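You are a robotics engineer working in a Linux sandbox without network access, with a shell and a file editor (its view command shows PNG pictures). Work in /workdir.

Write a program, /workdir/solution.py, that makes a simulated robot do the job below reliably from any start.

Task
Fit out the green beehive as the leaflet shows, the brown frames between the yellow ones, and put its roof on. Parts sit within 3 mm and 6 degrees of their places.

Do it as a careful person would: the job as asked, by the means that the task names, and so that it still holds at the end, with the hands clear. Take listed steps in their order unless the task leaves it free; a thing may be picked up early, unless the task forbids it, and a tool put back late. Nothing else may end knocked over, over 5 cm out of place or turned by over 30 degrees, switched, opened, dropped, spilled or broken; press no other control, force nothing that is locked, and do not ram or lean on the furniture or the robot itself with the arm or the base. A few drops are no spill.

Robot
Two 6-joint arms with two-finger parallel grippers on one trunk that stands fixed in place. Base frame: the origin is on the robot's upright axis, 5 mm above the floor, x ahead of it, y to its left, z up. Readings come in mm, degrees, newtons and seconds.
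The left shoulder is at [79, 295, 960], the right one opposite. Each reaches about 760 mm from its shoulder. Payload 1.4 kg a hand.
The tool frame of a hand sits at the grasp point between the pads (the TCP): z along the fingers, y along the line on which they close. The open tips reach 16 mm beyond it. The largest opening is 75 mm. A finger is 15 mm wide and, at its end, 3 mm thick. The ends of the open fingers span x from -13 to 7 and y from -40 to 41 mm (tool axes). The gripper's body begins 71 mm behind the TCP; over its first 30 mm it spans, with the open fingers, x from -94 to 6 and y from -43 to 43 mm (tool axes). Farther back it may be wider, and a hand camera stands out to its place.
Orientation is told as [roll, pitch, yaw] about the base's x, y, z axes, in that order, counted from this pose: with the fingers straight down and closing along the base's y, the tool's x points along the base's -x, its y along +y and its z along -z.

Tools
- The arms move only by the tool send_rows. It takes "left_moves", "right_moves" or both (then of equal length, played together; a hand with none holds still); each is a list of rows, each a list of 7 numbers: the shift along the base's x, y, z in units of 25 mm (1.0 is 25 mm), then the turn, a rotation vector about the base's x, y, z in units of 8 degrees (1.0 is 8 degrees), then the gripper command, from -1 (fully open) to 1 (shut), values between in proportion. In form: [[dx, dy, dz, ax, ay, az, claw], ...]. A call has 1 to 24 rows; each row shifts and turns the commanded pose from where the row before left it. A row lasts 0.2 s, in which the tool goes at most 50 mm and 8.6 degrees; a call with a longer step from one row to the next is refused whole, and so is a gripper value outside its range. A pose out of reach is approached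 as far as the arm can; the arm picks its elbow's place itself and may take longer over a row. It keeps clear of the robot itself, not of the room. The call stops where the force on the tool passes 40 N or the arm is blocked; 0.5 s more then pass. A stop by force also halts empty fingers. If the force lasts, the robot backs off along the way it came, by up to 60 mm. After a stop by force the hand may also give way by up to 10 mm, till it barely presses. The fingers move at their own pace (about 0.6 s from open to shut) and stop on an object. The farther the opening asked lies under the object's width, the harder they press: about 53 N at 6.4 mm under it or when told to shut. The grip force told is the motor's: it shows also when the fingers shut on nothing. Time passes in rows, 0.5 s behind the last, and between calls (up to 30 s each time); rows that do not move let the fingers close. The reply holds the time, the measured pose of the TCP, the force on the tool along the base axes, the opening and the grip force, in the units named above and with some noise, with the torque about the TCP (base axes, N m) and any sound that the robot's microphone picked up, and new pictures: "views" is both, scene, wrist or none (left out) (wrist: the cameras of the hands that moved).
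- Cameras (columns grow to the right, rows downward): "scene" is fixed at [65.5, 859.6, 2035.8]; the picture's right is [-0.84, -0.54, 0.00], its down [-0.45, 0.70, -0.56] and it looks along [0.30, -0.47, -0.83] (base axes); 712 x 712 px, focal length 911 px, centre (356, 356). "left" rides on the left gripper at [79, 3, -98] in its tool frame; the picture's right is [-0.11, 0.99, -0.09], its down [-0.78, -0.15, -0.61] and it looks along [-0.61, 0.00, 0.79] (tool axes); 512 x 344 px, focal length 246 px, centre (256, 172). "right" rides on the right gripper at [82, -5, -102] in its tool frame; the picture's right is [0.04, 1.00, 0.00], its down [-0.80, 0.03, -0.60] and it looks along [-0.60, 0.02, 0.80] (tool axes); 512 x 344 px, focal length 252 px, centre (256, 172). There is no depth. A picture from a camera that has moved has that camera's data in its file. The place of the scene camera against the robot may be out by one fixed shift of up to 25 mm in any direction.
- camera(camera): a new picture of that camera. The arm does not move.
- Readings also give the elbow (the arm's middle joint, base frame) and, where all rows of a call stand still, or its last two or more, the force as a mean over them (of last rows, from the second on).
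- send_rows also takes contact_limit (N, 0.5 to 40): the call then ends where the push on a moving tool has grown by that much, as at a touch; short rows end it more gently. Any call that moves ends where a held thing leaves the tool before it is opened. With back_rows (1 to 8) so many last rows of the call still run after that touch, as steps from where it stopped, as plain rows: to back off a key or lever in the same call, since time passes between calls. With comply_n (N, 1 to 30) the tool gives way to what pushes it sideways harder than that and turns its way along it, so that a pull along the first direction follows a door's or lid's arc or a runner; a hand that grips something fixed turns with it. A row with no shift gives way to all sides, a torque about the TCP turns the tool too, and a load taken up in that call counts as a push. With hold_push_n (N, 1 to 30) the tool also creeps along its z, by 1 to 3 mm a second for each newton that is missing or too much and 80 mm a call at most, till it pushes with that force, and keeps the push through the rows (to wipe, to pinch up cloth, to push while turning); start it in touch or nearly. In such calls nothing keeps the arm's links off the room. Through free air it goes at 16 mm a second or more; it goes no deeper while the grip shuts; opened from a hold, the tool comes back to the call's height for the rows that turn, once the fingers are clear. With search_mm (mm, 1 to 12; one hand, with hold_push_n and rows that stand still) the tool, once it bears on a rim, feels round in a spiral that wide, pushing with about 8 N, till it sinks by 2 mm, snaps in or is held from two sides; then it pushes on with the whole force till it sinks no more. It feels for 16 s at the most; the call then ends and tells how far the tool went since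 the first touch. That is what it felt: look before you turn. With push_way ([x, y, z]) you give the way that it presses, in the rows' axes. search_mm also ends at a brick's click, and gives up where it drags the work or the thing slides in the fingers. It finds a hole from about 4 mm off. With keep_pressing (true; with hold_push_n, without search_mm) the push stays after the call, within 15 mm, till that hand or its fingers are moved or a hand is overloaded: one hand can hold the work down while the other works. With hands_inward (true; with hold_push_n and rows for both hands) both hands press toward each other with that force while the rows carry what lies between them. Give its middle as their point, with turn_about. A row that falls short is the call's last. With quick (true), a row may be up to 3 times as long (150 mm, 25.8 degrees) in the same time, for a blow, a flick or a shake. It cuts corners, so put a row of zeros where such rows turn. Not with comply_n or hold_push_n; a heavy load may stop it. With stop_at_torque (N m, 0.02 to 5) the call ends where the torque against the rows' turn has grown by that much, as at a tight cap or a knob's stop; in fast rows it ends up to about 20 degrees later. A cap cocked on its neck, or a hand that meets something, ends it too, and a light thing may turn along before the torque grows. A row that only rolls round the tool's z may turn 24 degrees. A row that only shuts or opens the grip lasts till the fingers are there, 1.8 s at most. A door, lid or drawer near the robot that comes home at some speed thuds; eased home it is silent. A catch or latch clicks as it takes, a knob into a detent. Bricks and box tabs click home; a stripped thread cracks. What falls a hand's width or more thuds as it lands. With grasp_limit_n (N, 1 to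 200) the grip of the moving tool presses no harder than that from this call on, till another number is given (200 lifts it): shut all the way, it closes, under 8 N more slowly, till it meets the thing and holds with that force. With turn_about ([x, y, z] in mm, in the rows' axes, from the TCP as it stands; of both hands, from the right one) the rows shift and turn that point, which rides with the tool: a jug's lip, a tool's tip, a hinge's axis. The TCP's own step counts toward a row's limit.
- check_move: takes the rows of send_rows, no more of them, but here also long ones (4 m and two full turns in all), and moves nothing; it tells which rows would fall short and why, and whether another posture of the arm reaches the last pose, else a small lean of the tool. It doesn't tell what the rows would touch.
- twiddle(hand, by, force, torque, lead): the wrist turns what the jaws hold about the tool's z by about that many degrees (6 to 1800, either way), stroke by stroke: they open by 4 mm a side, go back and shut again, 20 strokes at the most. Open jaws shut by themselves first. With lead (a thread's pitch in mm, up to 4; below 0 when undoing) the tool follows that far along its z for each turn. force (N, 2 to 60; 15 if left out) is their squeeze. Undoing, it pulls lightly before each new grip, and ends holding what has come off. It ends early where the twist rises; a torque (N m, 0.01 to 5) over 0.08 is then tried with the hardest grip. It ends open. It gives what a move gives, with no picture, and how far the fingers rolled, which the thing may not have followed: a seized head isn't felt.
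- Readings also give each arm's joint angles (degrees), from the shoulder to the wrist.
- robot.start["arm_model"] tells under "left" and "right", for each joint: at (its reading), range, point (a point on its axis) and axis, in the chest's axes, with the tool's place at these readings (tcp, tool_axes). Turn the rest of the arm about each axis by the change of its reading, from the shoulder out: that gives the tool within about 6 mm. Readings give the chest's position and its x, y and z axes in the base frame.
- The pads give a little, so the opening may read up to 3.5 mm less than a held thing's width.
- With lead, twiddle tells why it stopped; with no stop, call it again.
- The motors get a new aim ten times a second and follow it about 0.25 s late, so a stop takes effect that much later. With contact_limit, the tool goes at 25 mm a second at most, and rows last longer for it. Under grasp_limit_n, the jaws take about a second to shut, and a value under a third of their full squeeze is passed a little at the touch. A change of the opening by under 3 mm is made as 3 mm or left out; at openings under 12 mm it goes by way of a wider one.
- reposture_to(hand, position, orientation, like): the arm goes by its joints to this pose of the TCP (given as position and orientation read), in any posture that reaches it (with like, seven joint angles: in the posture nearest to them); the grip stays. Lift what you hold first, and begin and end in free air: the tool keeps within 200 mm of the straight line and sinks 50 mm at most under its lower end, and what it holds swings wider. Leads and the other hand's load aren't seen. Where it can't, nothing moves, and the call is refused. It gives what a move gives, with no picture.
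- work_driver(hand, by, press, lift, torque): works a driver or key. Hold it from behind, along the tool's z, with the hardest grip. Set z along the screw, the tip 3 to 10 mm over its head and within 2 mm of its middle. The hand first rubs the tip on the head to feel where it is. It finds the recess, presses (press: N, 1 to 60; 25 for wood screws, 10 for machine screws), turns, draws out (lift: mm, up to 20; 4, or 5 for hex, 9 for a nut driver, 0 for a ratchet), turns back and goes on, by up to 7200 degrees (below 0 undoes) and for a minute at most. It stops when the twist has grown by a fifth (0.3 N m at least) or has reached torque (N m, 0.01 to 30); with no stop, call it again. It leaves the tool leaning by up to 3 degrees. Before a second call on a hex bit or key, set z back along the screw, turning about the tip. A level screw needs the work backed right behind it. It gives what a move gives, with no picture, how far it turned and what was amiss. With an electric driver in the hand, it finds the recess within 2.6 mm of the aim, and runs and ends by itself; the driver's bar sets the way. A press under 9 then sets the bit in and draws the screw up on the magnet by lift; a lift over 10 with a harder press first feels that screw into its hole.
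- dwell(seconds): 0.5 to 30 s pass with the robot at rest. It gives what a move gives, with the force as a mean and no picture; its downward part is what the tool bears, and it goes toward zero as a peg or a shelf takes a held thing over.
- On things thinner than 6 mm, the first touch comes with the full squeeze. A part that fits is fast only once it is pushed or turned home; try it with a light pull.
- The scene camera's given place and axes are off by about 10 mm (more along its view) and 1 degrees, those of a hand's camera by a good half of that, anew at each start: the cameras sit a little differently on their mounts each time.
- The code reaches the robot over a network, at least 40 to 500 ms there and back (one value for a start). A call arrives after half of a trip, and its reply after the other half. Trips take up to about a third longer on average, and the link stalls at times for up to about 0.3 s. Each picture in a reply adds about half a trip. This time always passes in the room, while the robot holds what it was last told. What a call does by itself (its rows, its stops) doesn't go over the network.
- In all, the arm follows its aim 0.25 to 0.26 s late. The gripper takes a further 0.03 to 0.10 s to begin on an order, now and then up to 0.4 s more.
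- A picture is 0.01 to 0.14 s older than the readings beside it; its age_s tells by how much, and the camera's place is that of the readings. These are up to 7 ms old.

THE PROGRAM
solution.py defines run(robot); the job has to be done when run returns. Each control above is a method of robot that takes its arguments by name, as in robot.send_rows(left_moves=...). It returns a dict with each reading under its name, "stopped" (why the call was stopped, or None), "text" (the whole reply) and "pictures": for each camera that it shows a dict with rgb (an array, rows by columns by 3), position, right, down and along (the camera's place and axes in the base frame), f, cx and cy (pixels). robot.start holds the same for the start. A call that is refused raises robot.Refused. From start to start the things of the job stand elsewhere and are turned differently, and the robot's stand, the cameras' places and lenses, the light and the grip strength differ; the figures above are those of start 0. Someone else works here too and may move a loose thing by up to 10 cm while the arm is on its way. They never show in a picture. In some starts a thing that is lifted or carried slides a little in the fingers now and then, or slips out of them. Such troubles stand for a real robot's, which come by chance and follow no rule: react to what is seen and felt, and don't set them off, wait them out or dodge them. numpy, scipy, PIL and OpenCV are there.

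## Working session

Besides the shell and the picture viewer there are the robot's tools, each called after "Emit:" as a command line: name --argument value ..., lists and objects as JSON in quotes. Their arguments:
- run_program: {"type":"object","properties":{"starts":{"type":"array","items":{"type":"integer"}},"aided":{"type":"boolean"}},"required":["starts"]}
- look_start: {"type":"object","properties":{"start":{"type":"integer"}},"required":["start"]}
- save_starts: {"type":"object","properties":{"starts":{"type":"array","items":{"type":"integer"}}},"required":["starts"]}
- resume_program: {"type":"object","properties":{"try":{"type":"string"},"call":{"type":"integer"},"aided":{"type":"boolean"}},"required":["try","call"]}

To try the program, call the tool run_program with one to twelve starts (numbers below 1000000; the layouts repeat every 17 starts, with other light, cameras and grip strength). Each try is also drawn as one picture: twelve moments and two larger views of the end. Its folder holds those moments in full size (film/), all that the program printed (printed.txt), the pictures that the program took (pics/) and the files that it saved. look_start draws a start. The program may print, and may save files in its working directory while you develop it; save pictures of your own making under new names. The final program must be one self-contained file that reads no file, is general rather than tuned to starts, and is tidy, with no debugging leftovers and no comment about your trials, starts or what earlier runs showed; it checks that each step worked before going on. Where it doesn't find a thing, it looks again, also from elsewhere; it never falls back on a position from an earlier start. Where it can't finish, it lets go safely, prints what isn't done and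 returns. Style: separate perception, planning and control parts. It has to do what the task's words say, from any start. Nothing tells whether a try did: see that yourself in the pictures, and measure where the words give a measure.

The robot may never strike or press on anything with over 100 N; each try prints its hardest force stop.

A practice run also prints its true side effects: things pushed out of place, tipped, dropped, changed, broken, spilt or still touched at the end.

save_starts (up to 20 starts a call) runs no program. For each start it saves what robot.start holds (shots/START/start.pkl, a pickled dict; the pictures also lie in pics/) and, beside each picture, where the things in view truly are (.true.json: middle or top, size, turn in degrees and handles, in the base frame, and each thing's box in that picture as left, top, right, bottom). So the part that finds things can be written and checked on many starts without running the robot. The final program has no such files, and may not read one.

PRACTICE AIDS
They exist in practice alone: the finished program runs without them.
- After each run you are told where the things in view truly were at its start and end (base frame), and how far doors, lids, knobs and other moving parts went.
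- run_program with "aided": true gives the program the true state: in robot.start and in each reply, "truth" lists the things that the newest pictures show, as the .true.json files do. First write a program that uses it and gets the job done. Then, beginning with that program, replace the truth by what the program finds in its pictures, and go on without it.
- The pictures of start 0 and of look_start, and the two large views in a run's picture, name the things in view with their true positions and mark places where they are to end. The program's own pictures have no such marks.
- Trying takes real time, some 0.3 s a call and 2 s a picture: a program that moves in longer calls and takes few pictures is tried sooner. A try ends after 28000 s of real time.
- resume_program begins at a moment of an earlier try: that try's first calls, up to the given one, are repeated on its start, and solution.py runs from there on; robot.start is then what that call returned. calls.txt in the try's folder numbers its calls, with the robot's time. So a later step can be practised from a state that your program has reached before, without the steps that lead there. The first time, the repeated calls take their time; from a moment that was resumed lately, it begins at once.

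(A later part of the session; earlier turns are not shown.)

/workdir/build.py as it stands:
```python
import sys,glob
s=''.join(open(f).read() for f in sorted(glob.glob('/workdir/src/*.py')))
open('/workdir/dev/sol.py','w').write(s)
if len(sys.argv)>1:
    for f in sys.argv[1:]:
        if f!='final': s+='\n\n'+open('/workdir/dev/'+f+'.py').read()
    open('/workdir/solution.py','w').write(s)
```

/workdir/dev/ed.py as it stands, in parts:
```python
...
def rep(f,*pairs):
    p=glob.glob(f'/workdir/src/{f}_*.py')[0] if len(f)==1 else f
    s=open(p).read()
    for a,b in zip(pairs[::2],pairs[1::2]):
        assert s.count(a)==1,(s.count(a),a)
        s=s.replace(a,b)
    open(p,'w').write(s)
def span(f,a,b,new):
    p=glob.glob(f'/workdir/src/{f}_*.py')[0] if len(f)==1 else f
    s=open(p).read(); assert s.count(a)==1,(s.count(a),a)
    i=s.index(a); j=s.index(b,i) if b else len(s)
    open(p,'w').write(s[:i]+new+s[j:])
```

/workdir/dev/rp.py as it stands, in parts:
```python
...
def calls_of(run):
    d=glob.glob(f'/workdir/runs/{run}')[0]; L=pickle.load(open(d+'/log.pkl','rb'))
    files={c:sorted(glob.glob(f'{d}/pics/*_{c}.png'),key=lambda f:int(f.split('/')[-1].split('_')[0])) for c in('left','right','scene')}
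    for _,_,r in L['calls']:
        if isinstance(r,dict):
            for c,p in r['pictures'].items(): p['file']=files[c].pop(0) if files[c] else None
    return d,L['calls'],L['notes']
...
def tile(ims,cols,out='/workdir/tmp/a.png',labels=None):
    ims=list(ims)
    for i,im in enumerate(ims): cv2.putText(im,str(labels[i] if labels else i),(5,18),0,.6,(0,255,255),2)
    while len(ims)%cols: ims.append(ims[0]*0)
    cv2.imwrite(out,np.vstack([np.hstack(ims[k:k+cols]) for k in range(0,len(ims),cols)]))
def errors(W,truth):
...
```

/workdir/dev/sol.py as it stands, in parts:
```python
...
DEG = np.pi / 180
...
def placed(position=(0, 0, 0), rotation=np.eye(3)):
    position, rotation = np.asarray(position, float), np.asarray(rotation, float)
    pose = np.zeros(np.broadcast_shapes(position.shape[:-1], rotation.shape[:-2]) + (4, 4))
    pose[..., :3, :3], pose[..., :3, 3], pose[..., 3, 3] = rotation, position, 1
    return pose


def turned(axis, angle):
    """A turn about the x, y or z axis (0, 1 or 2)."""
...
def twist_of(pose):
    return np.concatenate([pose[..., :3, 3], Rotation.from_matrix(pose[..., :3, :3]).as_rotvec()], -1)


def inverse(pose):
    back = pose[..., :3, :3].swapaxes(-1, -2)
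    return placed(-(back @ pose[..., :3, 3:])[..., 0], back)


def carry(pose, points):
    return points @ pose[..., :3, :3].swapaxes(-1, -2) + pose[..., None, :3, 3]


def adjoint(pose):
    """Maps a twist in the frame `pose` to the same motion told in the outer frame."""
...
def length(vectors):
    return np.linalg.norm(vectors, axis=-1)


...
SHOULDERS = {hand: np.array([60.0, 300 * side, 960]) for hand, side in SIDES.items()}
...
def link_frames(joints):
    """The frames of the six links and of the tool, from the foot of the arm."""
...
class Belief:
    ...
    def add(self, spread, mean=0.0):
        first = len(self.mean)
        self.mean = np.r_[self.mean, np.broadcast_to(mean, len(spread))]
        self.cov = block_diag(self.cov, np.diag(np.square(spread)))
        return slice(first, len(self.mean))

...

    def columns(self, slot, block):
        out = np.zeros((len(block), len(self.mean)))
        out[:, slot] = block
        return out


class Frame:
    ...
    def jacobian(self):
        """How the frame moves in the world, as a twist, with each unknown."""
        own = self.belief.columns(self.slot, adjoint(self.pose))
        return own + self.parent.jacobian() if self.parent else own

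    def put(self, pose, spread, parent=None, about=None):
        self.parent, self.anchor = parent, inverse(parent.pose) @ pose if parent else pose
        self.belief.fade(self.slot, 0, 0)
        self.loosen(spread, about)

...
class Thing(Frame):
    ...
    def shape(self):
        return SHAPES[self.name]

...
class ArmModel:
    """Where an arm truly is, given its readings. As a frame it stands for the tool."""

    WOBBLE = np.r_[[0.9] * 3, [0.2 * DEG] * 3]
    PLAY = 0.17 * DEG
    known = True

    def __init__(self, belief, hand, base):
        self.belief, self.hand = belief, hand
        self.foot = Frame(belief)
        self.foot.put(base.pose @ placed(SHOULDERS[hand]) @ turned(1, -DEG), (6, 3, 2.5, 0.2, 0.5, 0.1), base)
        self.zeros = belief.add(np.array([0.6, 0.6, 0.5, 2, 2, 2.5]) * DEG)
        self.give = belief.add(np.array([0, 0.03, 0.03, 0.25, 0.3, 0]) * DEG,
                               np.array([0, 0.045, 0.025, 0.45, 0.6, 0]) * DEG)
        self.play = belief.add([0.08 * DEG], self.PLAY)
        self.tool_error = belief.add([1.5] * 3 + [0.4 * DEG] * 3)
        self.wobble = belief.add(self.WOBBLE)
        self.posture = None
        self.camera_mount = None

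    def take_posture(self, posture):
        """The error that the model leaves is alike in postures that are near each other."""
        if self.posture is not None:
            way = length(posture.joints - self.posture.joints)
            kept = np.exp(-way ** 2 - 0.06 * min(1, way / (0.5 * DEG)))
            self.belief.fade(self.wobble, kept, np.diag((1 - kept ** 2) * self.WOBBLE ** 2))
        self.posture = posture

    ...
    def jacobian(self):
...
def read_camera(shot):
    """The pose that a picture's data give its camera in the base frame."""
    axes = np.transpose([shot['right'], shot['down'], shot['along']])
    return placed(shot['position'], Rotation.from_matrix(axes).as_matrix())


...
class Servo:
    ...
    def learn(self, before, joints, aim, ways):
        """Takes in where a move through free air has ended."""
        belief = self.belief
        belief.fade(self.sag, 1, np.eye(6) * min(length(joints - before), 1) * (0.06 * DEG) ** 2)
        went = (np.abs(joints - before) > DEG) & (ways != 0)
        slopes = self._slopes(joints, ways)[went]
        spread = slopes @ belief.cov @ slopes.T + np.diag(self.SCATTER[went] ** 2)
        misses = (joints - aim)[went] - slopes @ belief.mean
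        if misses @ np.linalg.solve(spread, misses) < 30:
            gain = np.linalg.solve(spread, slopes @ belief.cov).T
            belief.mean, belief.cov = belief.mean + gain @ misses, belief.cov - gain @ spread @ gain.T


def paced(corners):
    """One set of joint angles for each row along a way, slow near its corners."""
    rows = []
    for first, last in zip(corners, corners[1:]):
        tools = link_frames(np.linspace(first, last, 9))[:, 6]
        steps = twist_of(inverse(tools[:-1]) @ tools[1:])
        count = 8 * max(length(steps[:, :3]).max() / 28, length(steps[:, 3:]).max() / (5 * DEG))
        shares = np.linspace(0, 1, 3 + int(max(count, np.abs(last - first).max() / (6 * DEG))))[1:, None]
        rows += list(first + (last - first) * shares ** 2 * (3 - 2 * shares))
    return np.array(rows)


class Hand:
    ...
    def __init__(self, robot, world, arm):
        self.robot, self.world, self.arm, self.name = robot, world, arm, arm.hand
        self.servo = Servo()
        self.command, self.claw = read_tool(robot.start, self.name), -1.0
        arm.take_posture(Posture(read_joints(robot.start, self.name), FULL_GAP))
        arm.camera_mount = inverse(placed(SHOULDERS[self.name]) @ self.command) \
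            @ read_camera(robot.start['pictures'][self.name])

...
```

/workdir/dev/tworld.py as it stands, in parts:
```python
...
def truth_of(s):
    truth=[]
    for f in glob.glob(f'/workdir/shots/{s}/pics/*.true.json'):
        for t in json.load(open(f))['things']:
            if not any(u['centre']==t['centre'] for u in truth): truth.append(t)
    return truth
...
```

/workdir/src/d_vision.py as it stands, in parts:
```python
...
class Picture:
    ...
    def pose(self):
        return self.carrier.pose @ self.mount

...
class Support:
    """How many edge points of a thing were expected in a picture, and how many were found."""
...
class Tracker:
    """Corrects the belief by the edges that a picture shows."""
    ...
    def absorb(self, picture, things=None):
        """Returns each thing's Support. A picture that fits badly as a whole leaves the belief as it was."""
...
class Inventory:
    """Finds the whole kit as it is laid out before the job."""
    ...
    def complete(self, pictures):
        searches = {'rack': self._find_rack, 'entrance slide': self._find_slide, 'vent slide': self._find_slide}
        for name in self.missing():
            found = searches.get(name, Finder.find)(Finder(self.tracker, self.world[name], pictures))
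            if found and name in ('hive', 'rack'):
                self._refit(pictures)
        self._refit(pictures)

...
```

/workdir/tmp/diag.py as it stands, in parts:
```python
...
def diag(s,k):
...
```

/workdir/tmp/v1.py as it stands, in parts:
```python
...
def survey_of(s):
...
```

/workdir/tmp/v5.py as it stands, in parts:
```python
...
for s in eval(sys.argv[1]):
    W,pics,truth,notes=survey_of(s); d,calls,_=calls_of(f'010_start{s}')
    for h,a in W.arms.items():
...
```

```bash
cd /workdir && cat dev/c3.py dev/log.py dev/rp.py dev/ed.py tmp/v1.py tmp/v2.py dev/tworld.py; cat env.sh
```

```text
SURVEY = np.array([(38,10,90,78,0,10),(8,10,90,78,0,-6),(-24,10,90,84,0,0),(-42,26,66,80,6,0),(-14,38,52,70,-8,-8),(-12,38,50,80,-10,70),(14,38,52,70,8,8),(24,38,50,80,12,-70),(-14,38,50,80,12,-60)])*DEG
def run(robot):
    world=World(); hands={h:Hand(robot,world,a) for h,a in world.arms.items()}
    for h,hand in hands.items():
        s=SIDES[h]
        for i,q in enumerate(list(SURVEY*[s,1,1,1,s,s])+[np.array([45*s,0,100,78,0,0])*DEG]):
            if i==4: hand.claw=0.9
            if i==5 and h=='right': hand._start_afresh(robot.dwell(seconds=.5))
            hand.follow(paced([hand.joints,q])); hand.shot()
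            NOTES.append((h,q,hand.joints,hand.servo.belief.mean.copy()))
    robot.camera(camera='scene')
import pickle, time as _time, traceback
class _Logged:
    def __init__(s, robot):
        s.robot, s.start, s.Refused, s.calls = robot, robot.start, robot.Refused, [('start', {}, s.slim(robot.start))]
    @staticmethod
    def slim(r):
        r = dict(r); r['pictures'] = {c: {k: v for k, v in p.items() if k != 'rgb'} for c, p in (r.get('pictures') or {}).items()}; return r
    def __getattr__(s, name):
        def call(**kw):
            try: r = getattr(s.robot, name)(**kw)
            except s.Refused as e:
                s.calls.append((name, kw, str(e))); print('REFUSED', name, e); raise
            s.calls.append((name, kw, s.slim(r))); return r
        return call
_run = run
NOTES = []
def run(robot):
    global ROBOT
    np.set_printoptions(precision=2, suppress=True, linewidth=170)
    ROBOT = _Logged(robot)
    try: _run(ROBOT)
    except Exception: traceback.print_exc(file=__import__('sys').stdout)
    finally:
        pickle.dump(dict(calls=ROBOT.calls, notes=NOTES), open('log.pkl', 'wb')); print('calls', len(ROBOT.calls), 'cpu', round(_time.process_time()))
import sys,pickle,time,glob; sys.path.insert(0,'/workdir/dev')
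from tworld import *
def calls_of(run):
    d=glob.glob(f'/workdir/runs/{run}')[0]; L=pickle.load(open(d+'/log.pkl','rb'))
    files={c:sorted(glob.glob(f'{d}/pics/*_{c}.png'),key=lambda f:int(f.split('/')[-1].split('_')[0])) for c in('left','right','scene')}
    for _,_,r in L['calls']:
        if isinstance(r,dict):
            for c,p in r['pictures'].items(): p['file']=files[c].pop(0) if files[c] else None
    return d,L['calls'],L['notes']
def with_rgb(d,i,r):
    r=dict(r); r['pictures']={c:{**p,'rgb':cv2.imread(p['file'])[:,:,::-1].copy()} for c,p in r['pictures'].items()}; return r
def overlay(W,pic,sc=2,things=None,mask=True):
    im=cv2.resize((np.clip(pic.colours,0,1)**.85*255).astype(np.uint8)[:,:,::-1],None,fx=sc,fy=sc,interpolation=cv2.INTER_CUBIC).copy()
    sv=W.save()
    with W.at(pic.postures):
        for o in Tracker(W).outlines(pic,things or W.known(),spacing=3):
            m=Matches(o,3); _,w=m.pull(o.pixels,.8)
            for p,wi,w0 in zip(o.pixels,w,o.weights): cv2.circle(im,tuple((((p+.5)*sc-.5)*8).round().astype(int)),6,(0,255,0) if wi>.5*w0 else (0,0,255),-1,cv2.LINE_AA,3)
    W.restore(sv)
    if mask:
        h=cv2.resize(pic.hidden,None,fx=sc,fy=sc,interpolation=cv2.INTER_NEAREST); im[(cv2.dilate(h,np.ones((2,2)))-h)>0]=(255,128,0)
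    return im[::-1,::-1].copy() if pic.size[0]==512 else cv2.copyMakeBorder(cv2.resize(im,(int(344*sc),)*2,interpolation=cv2.INTER_AREA),0,0,0,int(512*sc)-int(344*sc),cv2.BORDER_CONSTANT)
def tile(ims,cols,out='/workdir/tmp/a.png',labels=None):
    ims=list(ims)
    for i,im in enumerate(ims): cv2.putText(im,str(labels[i] if labels else i),(5,18),0,.6,(0,255,255),2)
    while len(ims)%cols: ims.append(ims[0]*0)
    cv2.imwrite(out,np.vstack([np.hstack(ims[k:k+cols]) for k in range(0,len(ims),cols)]))
def errors(W,truth):
    out=[]
    for t in W.things:
        c=[u for u in truth if NAMES.get(u['name'],u['name'])==t.name]
        if not t.known: out.append(t.name+' MISSING'); continue
        if not c: continue
        p=carry(inverse(W.base.pose),t.middle[None])[0]; u=min(c,key=lambda u:length(u['centre']-p)); e=p-u['centre']
        per=360 if t.name in('hive','crown board','landing board','entrance slide','vent slide') else 180
        yaw=(np.degrees(np.arctan2(t.pose[1,0],t.pose[0,0]))-u['yaw']+per/2)%per-per/2
        if any(k in t.name for k in('bung','plug')): yaw=0
        out.append((t.name,e,yaw))
    return out
import glob
def rep(f,*pairs):
    p=glob.glob(f'/workdir/src/{f}_*.py')[0] if len(f)==1 else f
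    s=open(p).read()
    for a,b in zip(pairs[::2],pairs[1::2]):
        assert s.count(a)==1,(s.count(a),a)
        s=s.replace(a,b)
    open(p,'w').write(s)
def span(f,a,b,new):
    p=glob.glob(f'/workdir/src/{f}_*.py')[0] if len(f)==1 else f
    s=open(p).read(); assert s.count(a)==1,(s.count(a),a)
    i=s.index(a); j=s.index(b,i) if b else len(s)
    open(p,'w').write(s[:i]+new+s[j:])
import sys; sys.path.insert(0,'/workdir/dev')
from rp import *
def survey_of(s):
    d,calls,notes=calls_of(f'01[01]_start{s}')
    W=World(); robot=SimpleNamespace(start=with_rgb(d,0,calls[0][2])); hands={h:Hand(robot,W,a) for h,a in W.arms.items()}
    shots=[(c,p,{h:a.posture for h,a in W.arms.items()}) for c,p in robot.start['pictures'].items()]; truth=list(robot.start.get('truth',[]))
    for i,(name,kw,r) in enumerate(calls):
        if i==0: continue
        if 'left_position' in r: hands['left']._read(r)
        for c,p in with_rgb(d,i,r)['pictures'].items(): shots.append((c,p,{h:a.posture for h,a in W.arms.items()}))
        truth+=r.get('truth') or []
    for h,a in W.arms.items(): a.camera_mount=find_camera_mount([p for c,p,ps in shots if c==h and ps[h].gap>74],a.camera_mount)
    cam=W.base.pose@read_camera(robot.start['pictures']['scene']); W.scene_camera.put(cam,(14,14,18,.8,.8,.8),W.base)
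    pics=[]
    for c,p,ps in shots:
        pic=Picture(p,W.scene_camera,np.eye(4),ps) if c=='scene' else Picture(p,W.arms[c],W.arms[c].camera_mount,ps); pic.name=c
        with W.at(ps): pic.hide_robot(W); pic.learn_table_colour()
        pics.append(pic)
    return W,pics,truth,notes
if __name__=='__main__':
    t0=time.time(); W,pics,truth,notes=survey_of(int(sys.argv[1])); print(time.time()-t0)
    for h,q,j,m in notes: print(h,(j-q)/DEG,m[:12]/DEG)
    tile([overlay(W,p,.75) for p in pics],5)
import sys; sys.path.insert(0,'/workdir/tmp')
from v1 import *
import sol
for s in eval(sys.argv[1]):
    W,pics,truth,notes=survey_of(s); T=Tracker(W); I=Inventory(T)
    og=Finder._guesses; ab=Tracker.absorb
    if len(sys.argv)>2:
        def g(self,*a):
            t0=time.time(); r=og(self,*a); print(self.thing.name)
            for p,v in r:
                print('  try',p[:2,3],round(np.degrees(np.arctan2(p[1,0],p[0,0]))),[pics.index(x) for x in v],end=' ')
                def a2(self,p,th=None):
                    r=ab(self,p,th); t=total(r.values()); print(f'{t.found:.0f}/{t.expected:.0f}',end=' '); return r
                Tracker.absorb=a2
                try: yield p,v
                finally: Tracker.absorb=ab; print()
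        Finder._guesses=g
    t0=time.time(); I.complete(pics); Finder._guesses=og; print('==',s,'time',round(time.time()-t0),'scale',W['hive'].scale,truth[0]['size'][0]/246,'table',-W.base.pose[2,3],truth[0]['foot_top_z'][0])
    print('; '.join(e if isinstance(e,str) else f'{e[0][:6]} {e[1][0]:.0f},{e[1][1]:.0f},{e[1][2]:.0f} {e[2]:.0f}' for e in errors(W,truth)))
    tile([overlay(W,pics[i],1.25,mask=False) for i in (0,2,4,6,7,11,14,16,21)],3)
import os; os.environ["OPENBLAS_NUM_THREADS"]="1"; os.environ["OMP_NUM_THREADS"]="1"
import sys,json,glob,pickle,time; sys.path.insert(0,'/workdir/dev')
from sol import *
np.set_printoptions(precision=2, suppress=True, linewidth=170)
NAMES={'hive box':'hive','hive roof':'roof','syrup feeder':'feeder','cork float':'float','queen excluder':'excluder','frame rest':'rack','slide holder':'holder'}
def truth_of(s):
    truth=[]
    for f in glob.glob(f'/workdir/shots/{s}/pics/*.true.json'):
        for t in json.load(open(f))['things']:
            if not any(u['centre']==t['centre'] for u in truth): truth.append(t)
    return truth
def true_world(s):
    r=pickle.load(open(f'/workdir/shots/{s}/start.pkl','rb')); truth=truth_of(s); W=World()
    T={t['name']:t for t in truth}; table=T['hive box']['foot_top_z'][0]; sc=T['hive box']['size'][0]/246
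    W.belief.mean[W.base.slot][2]=740-table; W.belief.mean[W['hive'].scale_slot]=sc
    for h,a in W.arms.items():
        a.take_posture(Posture(read_joints(r,h),75)); a.camera_mount=inverse(placed(SHOULDERS[h])@read_tool(r,h))@read_camera(r['pictures'][h])
    for t in truth:
        n=NAMES.get(t['name'],t['name'])
        if n not in SHAPES or 'slide' in n: continue
        b=W['any frame'] if 'frame' in n else W[n]; b.name=n
        b.put(placed(np.array(t['centre'])-table*Z)@turned(2,t['yaw']*DEG)@placed(-b.shape.middle*sc),np.zeros(6))
        if n not in('excluder','brood frame','honey frame'): b.anchor[2,3]=0
    if not W['rack'].known: W['rack'].put(W['excluder'].pose@placed(-W['excluder'].pose[2,3]*Z),np.zeros(6))
    for b in W.known():
        if 'frame' in b.name or b.name=='excluder': b.put(b.pose,np.zeros(6),W['rack'])
    if not W['holder'].known and 'entrance slide' in T and 'vent slide' in T:
        a,b=np.array(T['entrance slide']['centre']),np.array(T['vent slide']['centre']); d=a-b
        W['holder'].put(placed((a+b)/2*[1,1,0])@turned(2,np.arctan2(d[1],d[0]))@placed((0,5.5,0)),np.zeros(6))
    if W['holder'].known:
        for n,x in(('entrance slide',30),('vent slide',-30)): W[n].put(W['holder'].pose@placed((x,4.5,6)),np.zeros(6),W['holder'])
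    return W
if __name__=='__main__':
  for s in eval(sys.argv[1]):
    W=true_world(s); P=Planner(W); done=[]; out=[]; t0=time.time()
    for seat in SEATS:
        c=[t for t in W.named(seat.part) if t not in done and t.known]
        if not c: out.append('?'); continue
        best=None
        for part in c:
            picks={h:P.picks(a,part) for h,a in W.arms.items()}
            for h in picks:
                for g in P.placing(sorted(picks[h],key=lambda g:g.cost)[:60] if seat.turns>2 else picks[h],part,seat):
                    if best is None or g.cost<best[0].cost: best=g,part
        if best: g,part=best; out.append(f"{g.arm.hand[0]}{g.cost:.1f}/{np.degrees(np.arctan2(-g.tool[2,0],-g.tool[2,2])):.0f}")
        else: out.append('X'+''.join(h[0] for h in picks if picks[h])+'>'+''.join(h[0] for h,a in W.arms.items() if P.placing(all_grips(a,part),part,seat)))
        part.put(seat.poses(W)[0],np.zeros(6),W[seat.host]); done.append(part)
    print(str(s).rjust(2),' '.join(o.ljust(8) for o in out),round(time.time()-t0),flush=True)
export OMP_NUM_THREADS=1 OPENBLAS_NUM_THREADS=1
```

View /workdir/start0/pics/000_scene.png

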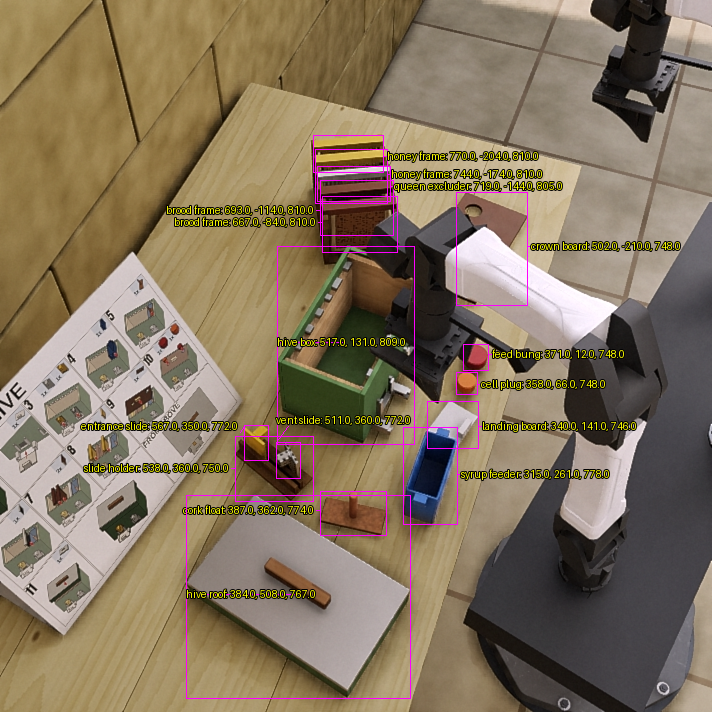

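```bash
cd /workdir && ls runs | tail -20; cat shots/0/pics/000_scene.true.json | head -c 3500; cat tmp/diag.py; cat dev/ba.py | head -80
```

```text
002_start4
003_start0
004_start12
004_start3
004_start8
005_start13
005_start2
005_start7
007_start0
008_start3
009_start3
010_start17
010_start18
010_start19
010_start20
010_start21
010_start22
010_start23
010_start24
010_start25
{"time_s": 0.0, "things": [{"name": "hive box", "centre": [517.0, 131.0, 809.0], "size": [254.0, 178.0, 148.0], "yaw": -81.0, "tilt": 0, "foot_top_z": [735.0, 883.0], "box": [277, 246, 414, 444]}, {"name": "honey frame", "centre": [744.0, -174.0, 810.0], "size": [19.0, 128.0, 110.0], "yaw": -49.0, "tilt": 0, "foot_top_z": [756.0, 865.0], "box": [315, 149, 387, 203]}, {"name": "brood frame", "centre": [667.0, -84.0, 810.0], "size": [19.0, 128.0, 110.0], "yaw": 131.0, "tilt": 0, "foot_top_z": [756.0, 865.0], "box": [322, 196, 397, 252]}, {"name": "brood frame", "centre": [693.0, -114.0, 810.0], "size": [19.0, 128.0, 110.0], "yaw": -49.0, "tilt": 0, "foot_top_z": [756.0, 865.0], "box": [320, 180, 393, 235]}, {"name": "honey frame", "centre": [770.0, -204.0, 810.0], "size": [19.0, 128.0, 110.0], "yaw": -49.0, "tilt": 0, "foot_top_z": [756.0, 865.0], "box": [313, 135, 383, 172]}, {"name": "queen excluder", "centre": [719.0, -144.0, 805.0], "size": [12.0, 128.0, 121.0], "yaw": 131.0, "tilt": 0, "foot_top_z": [744.0, 865.0], "box": [317, 166, 390, 201]}, {"name": "syrup feeder", "centre": [315.0, 261.0, 778.0], "size": [50.0, 128.0, 87.0], "yaw": -166.0, "tilt": 0, "foot_top_z": [735.0, 822.0], "box": [403, 427, 457, 524]}, {"name": "cork float", "centre": [387.0, 362.0, 774.0], "size": [40.0, 95.0, 79.0], "yaw": -70.0, "tilt": 0, "foot_top_z": [735.0, 814.0], "box": [320, 491, 386, 535]}, {"name": "crown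 board", "centre": [502.0, -210.0, 748.0], "size": [237.0, 128.0, 27.0], "yaw": -85.0, "tilt": 0, "foot_top_z": [735.0, 762.0], "box": [456, 192, 527, 305]}, {"name": "cell plug", "centre": [358.0, 66.0, 748.0], "size": [32.0, 32.0, 26.0], "yaw": -65.0, "tilt": 0, "foot_top_z": [735.0, 761.0], "box": [456, 372, 477, 394]}, {"name": "feed bung", "centre": [371.0, 12.0, 748.0], "size": [41.0, 41.0, 26.0], "yaw": -106.0, "tilt": 0, "foot_top_z": [735.0, 761.0], "box": [463, 344, 488, 370]}, {"name": "hive roof", "centre": [384.0, 508.0, 767.0], "size": [271.0, 163.0, 64.0], "yaw": 0.0, "tilt": 0, "foot_top_z": [735.0, 799.0], "box": [186, 495, 410, 698]}, {"name": "entrance slide", "centre": [567.0, 350.0, 772.0], "size": [41.0, 25.0, 62.0], "yaw": -8.0, "tilt": 1, "foot_top_z": [741.0, 803.0], "box": [244, 425, 268, 460]}, {"name": "vent slide", "centre": [511.0, 360.0, 772.0], "size": [41.0, 25.0, 62.0], "yaw": 152.0, "tilt": 1, "foot_top_z": [741.0, 803.0], "box": [276, 442, 300, 478]}, {"name": "landing board", "centre": [340.0, 141.0, 746.0], "size": [72.0, 54.0, 23.0], "yaw": -91.0, "tilt": 0, "foot_top_z": [735.0, 758.0], "box": [427, 401, 478, 448]}, {"name": "slide holder", "centre": [538.0, 360.0, 750.0], "size": [122.0, 51.0, 29.0], "yaw": -8.0, "tilt": 0, "foot_top_z": [735.0, 764.0], "box": [235, 436, 313, 501]}]}import sys; sys.path.insert(0,'/workdir/dev')
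from tworld import *
r=pickle.load(open('/workdir/shots/0/start.pkl','rb'))
for j in r['arm_model']['left'].items(): print(j)
def why(W,arm,joints,gap,poses):
    room=Room(W,arm,gap,poses=poses,mind_other_arm=False)
    m,rad=arm.balls(joints[None],gap); m=m[0]; rad=rad+4*(rad>15); out={}
    out['table']=(m[7:,2]-rad[7:])
    out['fence']=((room.fence-m[7:]@OUTWARD.T).min(-1)-rad[7:])
    out['trunk']=outside(np.abs(m[7:] - room.trunk.mean(0)) - np.ptp(room.trunk, axis=0) / 2)-rad[7:]
    for t,back in room.things: out[t.name]=np.minimum(out.get(t.name,99),t.shape.distance(carry(back,m[7:])/t.scale)*t.scale-rad[7:])
    k=min(out,key=lambda k:out[k].min()); i=out[k].argmin()+7
    return f"{k} {out[k].min():.1f} ball {carry(inverse(arm.frames(joints)[6]),m[i][None])[0].round()} r{rad[i]:.0f} all {room.clearance(joints[None])[0]:.1f}"
def diag(s,k):
    W=true_world(s); P=Planner(W); done=[]
    for seat in SEATS[:k]:
        part=[t for t in W.named(seat.part) if t not in done][0]
        part.put(seat.poses(W)[0],np.zeros(6),W[seat.host]); done.append(part)
    seat=SEATS[k]; part=[t for t in W.named(seat.part) if t not in done][0]
    print('==',s,seat.part,'scale',part.scale)
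    for h,arm in W.arms.items():
        res=[]
        for g in all_grips(arm,part):
            for pose in seat.poses(W)[:2]:
                q=arm.joints_for(pose@g.tool)
                if joint_room(q)>3*DEG:
                    room=Room(W,arm,g.width+6,poses={part:None},mind_other_arm=False)
                    res.append((room.clearance(q[None])[0],g,q))
        res.sort(key=lambda r:-r[0])
        for c,g,q in res[:3]: print(h,g.tool[:3,3].round(),g.tool[:3,2].round(2),(q/DEG).round(),why(W,arm,q,g.width+6,{part:None}))
if __name__=='__main__':
    for s,k in eval(sys.argv[1]): diag(s,k)
import sys; sys.path.insert(0,'/workdir/dev')
from models0 import *
RUNS=[('005_start7',None),('005_start2',None),('005_start13',None),('004_start8',None),('004_start12',68)]
sets=[]
for r,u in RUNS:
    pics,B,table=load(r,DIM,u)
    f=f'/workdir/tmp/ba_{r}.pkl'
    for b in B: b.p0,b.R0=b.p.copy(),b.R.copy()
    S=dict(run=r,pics=pics,B=B,table=table,file=f,which=[j for j,b in enumerate(B) if b.k!='holder' and not(r=='005_start13' and b.k=='landing')],s0=B[0].s)
    if os.path.exists(f):
        c,bb=pickle.load(open(f,'rb'))
        for p,a in zip(pics,c): p.p,p.R,p.q,p.f,p.c=a[:5]
        for b,a in zip(B,bb): b.p,b.R,b.s=a
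    else:
        for p in pics:
            best=None
            for rr in ((20,8,3),(34,16,8,3),(10,5,3)):
                p.p,p.R=p.p0.copy(),p.R0.copy()
                if fit_cam(p,B,table,S['which'],rr,15) is None: p.q=0
                if best is None or p.q>best[2]: best=p.p,p.R,p.q
                if p.q>.6: break
            p.p,p.R,p.q=best
    sets.append(S)
if __name__=='__main__':
  keys=[(k,n) for k in DIM for n in DIM[k] if k!='holder']; ki={k:i for i,k in enumerate(keys)}
  n=len(keys)
  for S in sets: S['o']=n; n+=6*len(S['B'])+1+9
  for it,(rng,sig) in enumerate(eval(sys.argv[1])):
    dS={}
    for b in sets[0]['B']+sets[1]['B']:
        if b.k in dS or b.k=='holder': continue
        base=b.f(DIM[b.k]); arr=lambda P:np.array([[p[1],p[2]] for p in P],float)
        dS[b.k]=np.array([(arr(b.f({**DIM[b.k],m:DIM[b.k][m]+.01}))-arr(base))/.01 for m in DIM[b.k]])
    H=np.zeros((n,n)); g0=np.zeros(n); tot=0;cnt=0
    for S in sets:
        B=S['B']; o=S['o']; nb=len(B)
        for p in S['pics']:
            if p.q<.4: continue
            E=fit_cam(p,B,S['table'],S['which'],(3,),25,.06)
            if E is None: p.q=0; continue
            E=search(p,edges(p,B,S['table'],S['which']),rng); r,w=assign(E,np.zeros(len(E['X'])),sig); tot+=w.sum(); cnt+=E['w'].sum()
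            g=jac(p,E['X'],E['n']); Jc=-np.c_[g,np.cross(E['X']-p.p,g)]; J=np.zeros((len(r),len(keys)+6*nb+10))
            for j in np.unique(E['J']):
                m=E['J']==j; b=B[j]; a=len(keys)+6*j
                J[m,a:a+6]=np.c_[g[m],np.cross(E['X'][m]-b.p,g[m])]; J[m,-10]=((E['X'][m]-b.p)*g[m]).sum(1)/b.s
                d=dS[b.k][:,E['I'][m]]; dP=d[:,:,0]*(1-E['F'][m])+d[:,:,1]*E['F'][m]
                a=ki[b.k,next(iter(DIM[b.k]))]; J[m,a:a+len(d)]=np.einsum('knj,nj->nk',dP,g[m]@b.R)*b.s
            ci=['left','right','scene'].index(p.cam)
            J[:,-9+3*ci]=((E['uv']-p.c)*E['n']).sum(1); J[:,-8+3*ci]=E['n'][:,0]; J[:,-7+3*ci]=E['n'][:,1]
            W=w*.3; Hcc=Jc.T@(Jc*W[:,None])+np.diag([1e-3]*3+[300]*3); Hcx=Jc.T@(J*W[:,None]); K=np.linalg.solve(Hcc,np.c_[Hcx,Jc.T@(W*r)])
            idx=np.r_[np.arange(len(keys)),o+np.arange(6*nb+10)]
            H[np.ix_(idx,idx)]+=J.T@(J*W[:,None])-Hcx.T@K[:,:-1]; g0[idx]+=J.T@(W*r)-Hcx.T@K[:,-1]
        for j,b in enumerate(B):
            a=o+6*j; flat=b.k not in('slide','frame','excl')
            Pr=np.array([.5,.5,50 if flat else .5,1e7 if b.k!='slide' else 3e3,1e7,1e4]); x=np.r_[b.p-b.p0,Ro.from_matrix(b.R@b.R0.T).as_rotvec()]
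            if flat: x[2]=b.p[2]-S['table']
            H[a:a+6,a:a+6]+=np.diag(Pr); g0[a:a+6]-=Pr*x
        a=o+6*nb; H[a,a]+=1e6; g0[a]-=1e6*(B[0].s-S['s0'])
        for c in range(3): H[a+1+3*c,a+1+3*c]+=1e3; H[a+2+3*c,a+2+3*c]+=.1 if c<2 else 1e3; H[a+3+3*c,a+3+3*c]+=.1 if c<2 else 1e3
    H[np.arange(len(keys)),np.arange(len(keys))]+=.3
    for k in (('slide','H'),('frame','H'),('excl','H')): H[ki[k],ki[k]]+=1e4
    d=np.linalg.solve(H,g0)*1.3
    for (k,m),v in zip(keys,d): DIM[k][m]=float(DIM[k][m]+v)
    for S in sets:
        o=S['o']; nb=len(S['B'])
        for j,b in enumerate(S['B']):
            x=d[o+6*j:o+6*j+6]; b.p=b.p+x[:3]; b.R=Ro.from_rotvec(x[3:]).as_matrix()@b.R; b.shape.set(b.f(DIM[b.k]))
            if b.k!='holder': b.s+=d[o+6*nb]
        for p in S['pics']:
            x=d[o+6*nb+1+3*['left','right','scene'].index(p.cam):]; p.f*=1+x[0]; p.c=p.c+x[1:3]
        pickle.dump(([(p.p,p.R,p.q,p.f,p.c,getattr(p,'H',None)) for p in S['pics']],[(b.p,b.R,b.s) for b in S['B']]),open(S['file'],'wb'))
    print(it,round(tot/cnt,3),np.abs(d[:len(keys)]).max().round(2),flush=True)
  json.dump(DIM,open('/workdir/dev/dim.json','w'))
  for k in DIM: print(k,' '.join(f'{m}={v:.1f}' for m,v in DIM[k].items()))
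  for S in sets:
    print(S['run'],round(S['B'][0].s,4),round(S['s0'],4),{p.cam:(round(float(p.f/p.e['f']),4),(p.c-[p.e['cx'],p.e['cy']]).round(1).tolist()) for p in S['pics']},np.percentile([p.q for p in S['pics']],[5,20,50,80]))
```

```bash
cd /workdir && . ./env.sh && cat > tmp/h1.py <<'EOF'
import sys; sys.path.insert(0,'/workdir/dev')
from rp import *
ims=[]
for s in range(17,26):
    d,calls,notes=calls_of(f'010_start{s}')
    T=[t for t in truth_of(s) if t['name']=='slide holder']
    if not T: continue
    c=np.array(T[0]['centre']); cand=[]
    for name,kw,r in calls:
        if not isinstance(r,dict): continue
        for cam,p in r['pictures'].items():
            if cam!='left': continue
            v=carry(inverse(read_camera(p)),c[None])[0]; uv=v[:2]/v[2]*p['f']+[p['cx'],p['cy']]
            if 60<uv[0]<450 and 50<uv[1]<220: cand.append((length(v),uv,p['file']))
    cand.sort(key=lambda x:x[0])
    for dist,uv,f in cand[:2]:
        im=cv2.imread(f); M=np.array([[-2.6,0,160+2.6*uv[0]],[0,-2.6,130+2.6*uv[1]]])
        ims.append((cv2.warpAffine(im,M,(320,260),flags=cv2.INTER_CUBIC)/255.)**.7*255)
        ims[-1]=ims[-1].astype(np.uint8); cv2.putText(ims[-1],str(s),(280,20),0,.6,(0,255,0),2)
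tile(ims,5)
EOF
python tmp/h1.py
```

```text
(no output)
```

View /workdir/tmp/a.png

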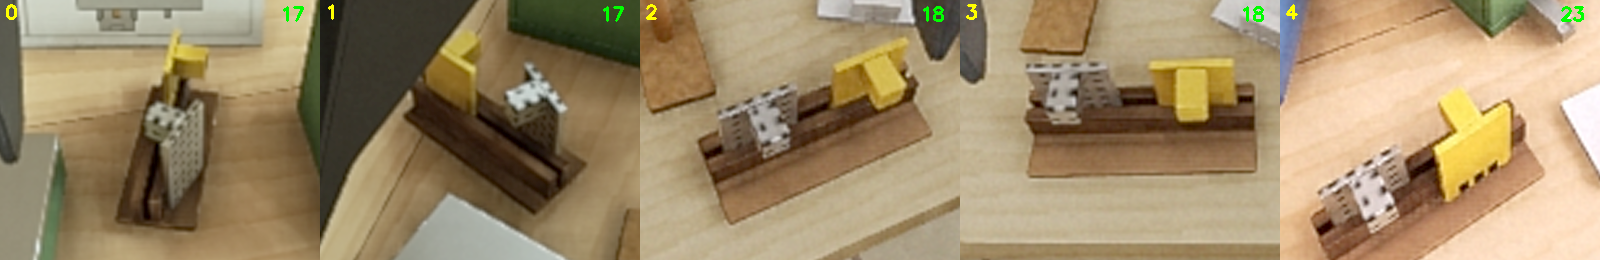

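```bash
cd /workdir && . ./env.sh && cd dev && python - <<'EOF'
from ed import *
rep('c',"""        self.foot.put(base.pose @ placed(SHOULDERS[hand]) @ turned(1, -DEG), (6, 3, 2.5, 0.2, 0.5, 0.1), base)
        self.zeros = belief.add(np.array([0.6, 0.6, 0.5, 2, 2, 2.5]) * DEG)""",
"""        self.foot.put(base.pose @ placed(SHOULDERS[hand]) @ turned(1, -0.7 * DEG), (15, 10, 6, 0.2, 0.5, 0.1), base)
        self.zeros = belief.add(np.array([0.6, 0.6, 0.5, 3, 2.2, 2.5]) * DEG)""",
"WOBBLE = np.r_[[0.9] * 3, [0.2 * DEG] * 3]\n    PLAY = 0.17 * DEG","WOBBLE = np.r_[[1.3] * 3, [0.2 * DEG] * 3]\n    PLAY = 0.15 * DEG",
"belief.add([1.5] * 3 + [0.4 * DEG] * 3)","belief.add([1.5] * 3 + [0.4 * DEG] * 3, (0.6, 0, -1, 0, 0, 0))",
'''    def take_posture(self, posture):''','''    def trust_reading(self):
        """The errors of the foot and the joints mostly cancel at the fingertips, in an easy posture."""
        read = self.foot.parent.pose @ placed(SHOULDERS[self.hand]) @ link_frames(self.posture.joints)[6]
        slopes = (adjoint(placed(-read[:3, 3])) @ (self.jacobian() - self.foot.parent.jacobian()))[:3]
        self.belief.observe(slopes, (read - self.pose)[:3, 3], (3, 5, 3))

    def take_posture(self, posture):''',
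'''    def columns(self''','''    def observe(self, slopes, misses, spread, gate=np.inf):
        """Takes in measurements that miss what was expected, unless they miss it beyond belief."""
        doubt = slopes @ self.cov @ slopes.T + np.diag(np.square(spread))
        if misses @ np.linalg.solve(doubt, misses) < gate:
            gain = np.linalg.solve(doubt, slopes @ self.cov).T
            self.mean, self.cov = self.mean + gain @ misses, self.cov - gain @ doubt @ gain.T

    def columns(self''')
span('g',"        spread = slopes @ belief.cov @ slopes.T","\n\ndef paced","        belief.observe(slopes, (joints - aim)[went] - slopes @ belief.mean, self.SCATTER[went], gate=30)\n")
rep('g',"FULL_GAP))\n        arm.camera_mount","FULL_GAP))\n        arm.trust_reading()\n        arm.camera_mount")
EOF
cd .. && python build.py && cat > tmp/h2.py <<'EOF'
import sys; sys.path.insert(0,'/workdir/tmp')
from v1 import *
# calibrate on everything but holder/slides/float, then put those at their true places
for s in eval(sys.argv[1]):
    W,pics,truth,notes=survey_of(s); T=Tracker(W); I=Inventory(T)
    I.ORDER=('hive','crown board','feeder','rack','roof','landing board','feed bung','cell plug')
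    I.complete(pics)
    E=[e for e in errors(W,truth) if not isinstance(e,str)]; off=np.median([e[1] for e in E if e[0] in('hive','feeder','roof')],0)
    print(s,'; '.join(f'{e[0][:6]} {e[1][0]:.0f},{e[1][1]:.0f},{e[1][2]:.0f} {e[2]:.0f}' for e in E))
    TT={NAMES.get(t['name'],t['name']):t for t in truth}
    W.belief.mean[W['holder'].scale_slot]=TT['holder']['size'][0]/120
    for n in('holder','entrance slide','vent slide','float'):
        t=TT[n]; b=W[n]; P=W.base.pose@placed(t['centre']+off)@turned(2,t['yaw']*DEG)@placed(-b.shape.middle*b.scale); P[2,3]=6*('slide' in n)
        b.put(P,(2,2,1,1,1,2) if 'slide' in n else (2,2,0,0,0,1.5))
    for k in range(2):
        R={}
        for p in pics:
            for t,u in T.absorb(p).items(): R[t.name]=R.get(t.name,Support())+u
    print('  ',{k[:6]:round(v.share,2) for k,v in R.items()}, TT['holder']['size'], W['holder'].scale,[(twist_of(inverse(W['holder'].pose)@W[n].pose)*[1,1,1,57,57,57]).round(1) for n in('entrance slide','vent slide')],flush=True)
    pickle.dump((W,pics,truth),open(f'/workdir/tmp/w{s}.pkl','wb'))
EOF
(python tmp/h2.py "range(17,22)" > tmp/o1 2>&1 &  python tmp/h2.py "range(22,26)" > tmp/o2 2>&1; wait; cat tmp/o1 tmp/o2)
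```

```text
17 hive 3,-1,-1 -0; rack 3,-1,-0 -0; landin 4,-0,-0 -1; feeder 4,0,-0 -0; exclud 4,-1,-1 -0; crown  3,-0,-0 -0; feed b 3,-0,-1 0; cell p 4,-1,-1 0; roof 4,0,-1 0; brood  4,-1,-0 -1; brood  8,-4,-1 -0; honey  4,-0,-0 -0; honey  4,-1,-0 -0
   {'hive': np.float64(0.84), 'rack': np.float64(0.79), 'holder': np.float64(0.74), 'landin': np.float64(0.87), 'entran': np.float64(0.83), 'vent s': np.float64(0.79), 'feeder': np.float64(0.81), 'float': np.float64(0.83), 'exclud': np.float64(0.79), 'crown ': np.float64(0.84), 'feed b': np.float64(0.86), 'cell p': np.float64(0.83), 'roof': np.float64(0.84), 'brood ': np.float64(0.7), 'honey ': np.float64(0.8)} [122.0, 51.0, 29.0] 1.0062667761712913 [array([31.2,  4.4,  6.1,  0.4, -0.3, -0.2]), array([-29.9, -14. ,   6.1,   0.4,   1.4, 158.7])]
18 hive 3,-1,-2 0; rack 1,-2,-1 -1; landin 3,-1,-1 -0; feeder 3,-1,-1 -1; exclud 1,-2,-0 -0; crown  1,-2,-1 0; feed b 2,-1,-2 0; cell p 2,-1,-2 0; roof 4,-1,-2 -0; honey  1,-2,-1 -1; honey  1,-2,-2 -1; brood  1,-2,-1 -0; brood  1,-2,-1 -0
   {'hive': np.float64(0.85), 'rack': np.float64(0.83), 'holder': np.float64(0.83), 'landin': np.float64(0.87), 'entran': np.float64(0.84), 'vent s': np.float64(0.85), 'feeder': np.float64(0.86), 'float': np.float64(0.86), 'exclud': np.float64(0.86), 'crown ': np.float64(0.88), 'roof': np.float64(0.87), 'honey ': np.float64(0.84), 'brood ': np.float64(0.82), 'feed b': np.float64(0.88), 'cell p': np.float64(0.86)} [125.0, 52.0, 26.0] 1.0342182814265612 [array([31.8,  5. ,  5.8,  0.2, -0.3,  0.2]), array([-31.1,   5.2,   5.9,   0.6,   0.2,  -0.1])]
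19 hive 2,-0,-1 0; rack 2,-1,-1 -0; landin 2,-0,-2 0; feeder 3,0,-2 0; exclud 1,-1,-1 -0; crown  1,-1,-2 -0; feed b 1,-0,-2 0; cell p 2,-1,-2 0; roof 2,1,-2 0; brood  1,-1,-2 -0; honey  1,-1,-1 -0; honey  2,-1,-2 -0; brood  1,-1,-2 -0
   {'hive': np.float64(0.81), 'rack': np.float64(0.79), 'holder': np.float64(0.76), 'landin': np.float64(0.83), 'entran': np.float64(0.74), 'vent s': np.float64(0.79), 'feeder': np.float64(0.82), 'float': np.float64(0.78), 'exclud': np.float64(0.81), 'crown ': np.float64(0.84), 'feed b': np.float64(0.86), 'cell p': np.float64(0.83), 'roof': np.float64(0.81), 'brood ': np.float64(0.77), 'honey ': np.float64(0.78)} [130.0, 54.0, 26.0] 1.052856507799009 [array([33.3,  5.3,  5.2,  0.7,  0.1, -0.4]), array([-32.5,   4.8,   5.8,   0.3,  -0.5,   0.1])]
20 hive 1,-0,-0 0; rack 2,0,-0 -0; landin 2,-1,-0 0; feeder 2,0,0 0; exclud 2,1,-0 -0; crown  2,1,-0 0; feed b 2,-1,-0 0; cell p 2,0,-0 0; roof 1,-0,-0 0; honey  2,1,-1 -0; brood  -3,-0,-0 1; honey  2,1,-1 -0; brood  2,1,-1 -0
   {'hive': np.float64(0.82), 'rack': np.float64(0.81), 'holder': np.float64(0.63), 'landin': np.float64(0.86), 'entran': np.float64(0.76), 'vent s': np.float64(0.76), 'feeder': np.float64(0.82), 'float': np.float64(0.79), 'exclud': np.float64(0.81), 'crown ': np.float64(0.85), 'feed b': np.float64(0.86), 'cell p': np.float64(0.82), 'roof': np.float64(0.82), 'honey ': np.float64(0.82), 'brood ': np.float64(0.78)} [125.0, 52.0, 29.0] 1.0235440194034429 [array([ 30.2, -13.3,   5.9,   0.3,   0.3, 157.8]), array([-31.2,   5.4,   5.8,   0.3,   0.2,  -0.6])]
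21 hive 2,-1,-1 -0; rack 2,-3,-1 0; landin 1,-0,-2 0; feeder 2,-0,-1 -0; exclud 1,-3,-1 0; crown  1,-2,-2 -0; feed b 1,-1,-1 0; cell p 1,-1,-1 0; roof 3,1,-2 -0; brood  2,-2,-2 0; brood  2,-2,-2 0; honey  2,-3,-2 0; honey  1,-3,-2 -0
   {'hive': np.float64(0.85), 'rack': np.float64(0.83), 'holder': np.float64(0.79), 'landin': np.float64(0.87), 'entran': np.float64(0.83), 'vent s': np.float64(0.83), 'feeder': np.float64(0.83), 'float': np.float64(0.83), 'exclud': np.float64(0.85), 'crown ': np.float64(0.84), 'feed b': np.float64(0.85), 'cell p': np.float64(0.82), 'roof': np.float64(0.85), 'brood ': np.float64(0.83), 'honey ': np.float64(0.84)} [114.0, 48.0, 30.0] 0.9522241778298628 [array([28.6,  4.4,  6.2,  0.3,  0.2, -0.1]), array([-28.6,   4.1,   6.1,   0.3,   0.1,   0. ])]
22 hive 1,3,0 0; rack 1,2,1 -0; landin -0,1,0 -0; feeder 1,2,0 -0; exclud 1,2,0 -0; crown  1,2,0 0; feed b 1,2,1 0; cell p 1,1,1 0; roof -0,3,-0 0; honey  1,2,1 -0; brood  1,2,1 -0; honey  1,2,1 -0; brood  1,2,1 -0
   {'hive': np.float64(0.83), 'rack': np.float64(0.81), 'holder': np.float64(0.79), 'landin': np.float64(0.88), 'entran': np.float64(0.83), 'vent s': np.float64(0.81), 'feeder': np.float64(0.86), 'float': np.float64(0.83), 'exclud': np.float64(0.81), 'crown ': np.float64(0.85), 'feed b': np.float64(0.88), 'roof': np.float64(0.86), 'honey ': np.float64(0.79), 'brood ': np.float64(0.8), 'cell p': np.float64(0.86)} [118.0, 49.0, 30.0] 0.9822648467036709 [array([  34.4,  -13.8,    6.2,    0.3,   -0.6, -155.5]), array([ -18.1,   -6.3,    6.6,    0.7,   -0.3, -178.9])]
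23 hive -4,-2,3 0; rack -5,0,4 0; landin -2,-2,4 -0; feeder -4,-3,4 -0; exclud -6,0,3 0; crown  -4,1,4 0; feed b -3,-0,4 0; cell p -4,0,4 0; roof -4,-5,4 0; brood  -4,1,3 0; brood  -5,1,3 0; honey  -5,0,4 0; honey  -6,0,3 1
   {'hive': np.float64(0.82), 'rack': np.float64(0.83), 'holder': np.float64(0.78), 'landin': np.float64(0.86), 'entran': np.float64(0.83), 'vent s': np.float64(0.81), 'feeder': np.float64(0.84), 'float': np.float64(0.84), 'exclud': np.float64(0.79), 'crown ': np.float64(0.83), 'feed b': np.float64(0.86), 'cell p': np.float64(0.82), 'roof': np.float64(0.84), 'brood ': np.float64(0.8), 'honey ': np.float64(0.81)} [113.0, 47.0, 28.0] 0.9180736156638645 [array([  23.2,   -6.4,    5.9,    0.2,   -0.7, -177.4]), array([-28.3,   3.6,   6.2,  -0.2,   0. ,   0.5])]
24 hive 3,0,-1 -1; rack 2,1,-1 0; landin 3,0,-1 0; feeder 3,1,-1 0; exclud 2,1,-1 0; crown  2,1,-1 0; feed b 3,1,-1 0; cell p 3,0,-2 0; roof 3,1,-1 -0; honey  2,1,-1 0; brood  2,1,-1 -1; brood  3,1,-1 0; honey  2,1,-1 0
   {'hive': np.float64(0.79), 'rack': np.float64(0.78), 'holder': np.float64(0.62), 'landin': np.float64(0.84), 'entran': np.float64(0.78), 'vent s': np.float64(0.76), 'feeder': np.float64(0.81), 'float': np.float64(0.74), 'exclud': np.float64(0.78), 'crown ': np.float64(0.81), 'feed b': np.float64(0.84), 'cell p': np.float64(0.77), 'roof': np.float64(0.8), 'honey ': np.float64(0.79), 'brood ': np.float64(0.72)} [130.0, 54.0, 26.0] 1.0674365343199768 [array([31.9,  5.5,  5.5,  0.7,  0.8, -0.2]), array([-32.3,   5.6,   5. ,   0.7,   0. ,   0.1])]
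25 hive 2,4,-2 0; rack 3,4,-2 -0; landin 2,4,-2 -0; feeder 2,5,-2 0; exclud 2,4,-2 -0; crown  3,2,-2 0; feed b 2,3,-2 0; cell p 2,3,-2 0; roof 2,5,-2 1; honey  2,3,-2 -0; honey  2,4,-2 -0; brood  3,4,-2 -0; brood  4,2,-2 -0
   {'hive': np.float64(0.82), 'rack': np.float64(0.78), 'holder': np.float64(0.79), 'landin': np.float64(0.83), 'entran': np.float64(0.83), 'vent s': np.float64(0.8), 'feeder': np.float64(0.85), 'float': np.float64(0.81), 'exclud': np.float64(0.81), 'crown ': np.float64(0.85), 'feed b': np.float64(0.84), 'cell p': np.float64(0.83), 'roof': np.float64(0.83), 'honey ': np.float64(0.73), 'brood ': np.float64(0.77)} [123.0, 51.0, 30.0] 1.0189074373534193 [array([30.9,  4.8,  6.1,  0.3,  0.2,  0.2]), array([-31.2,   4.3,   6.2,   0.1,   0.2,   0.3])]
```

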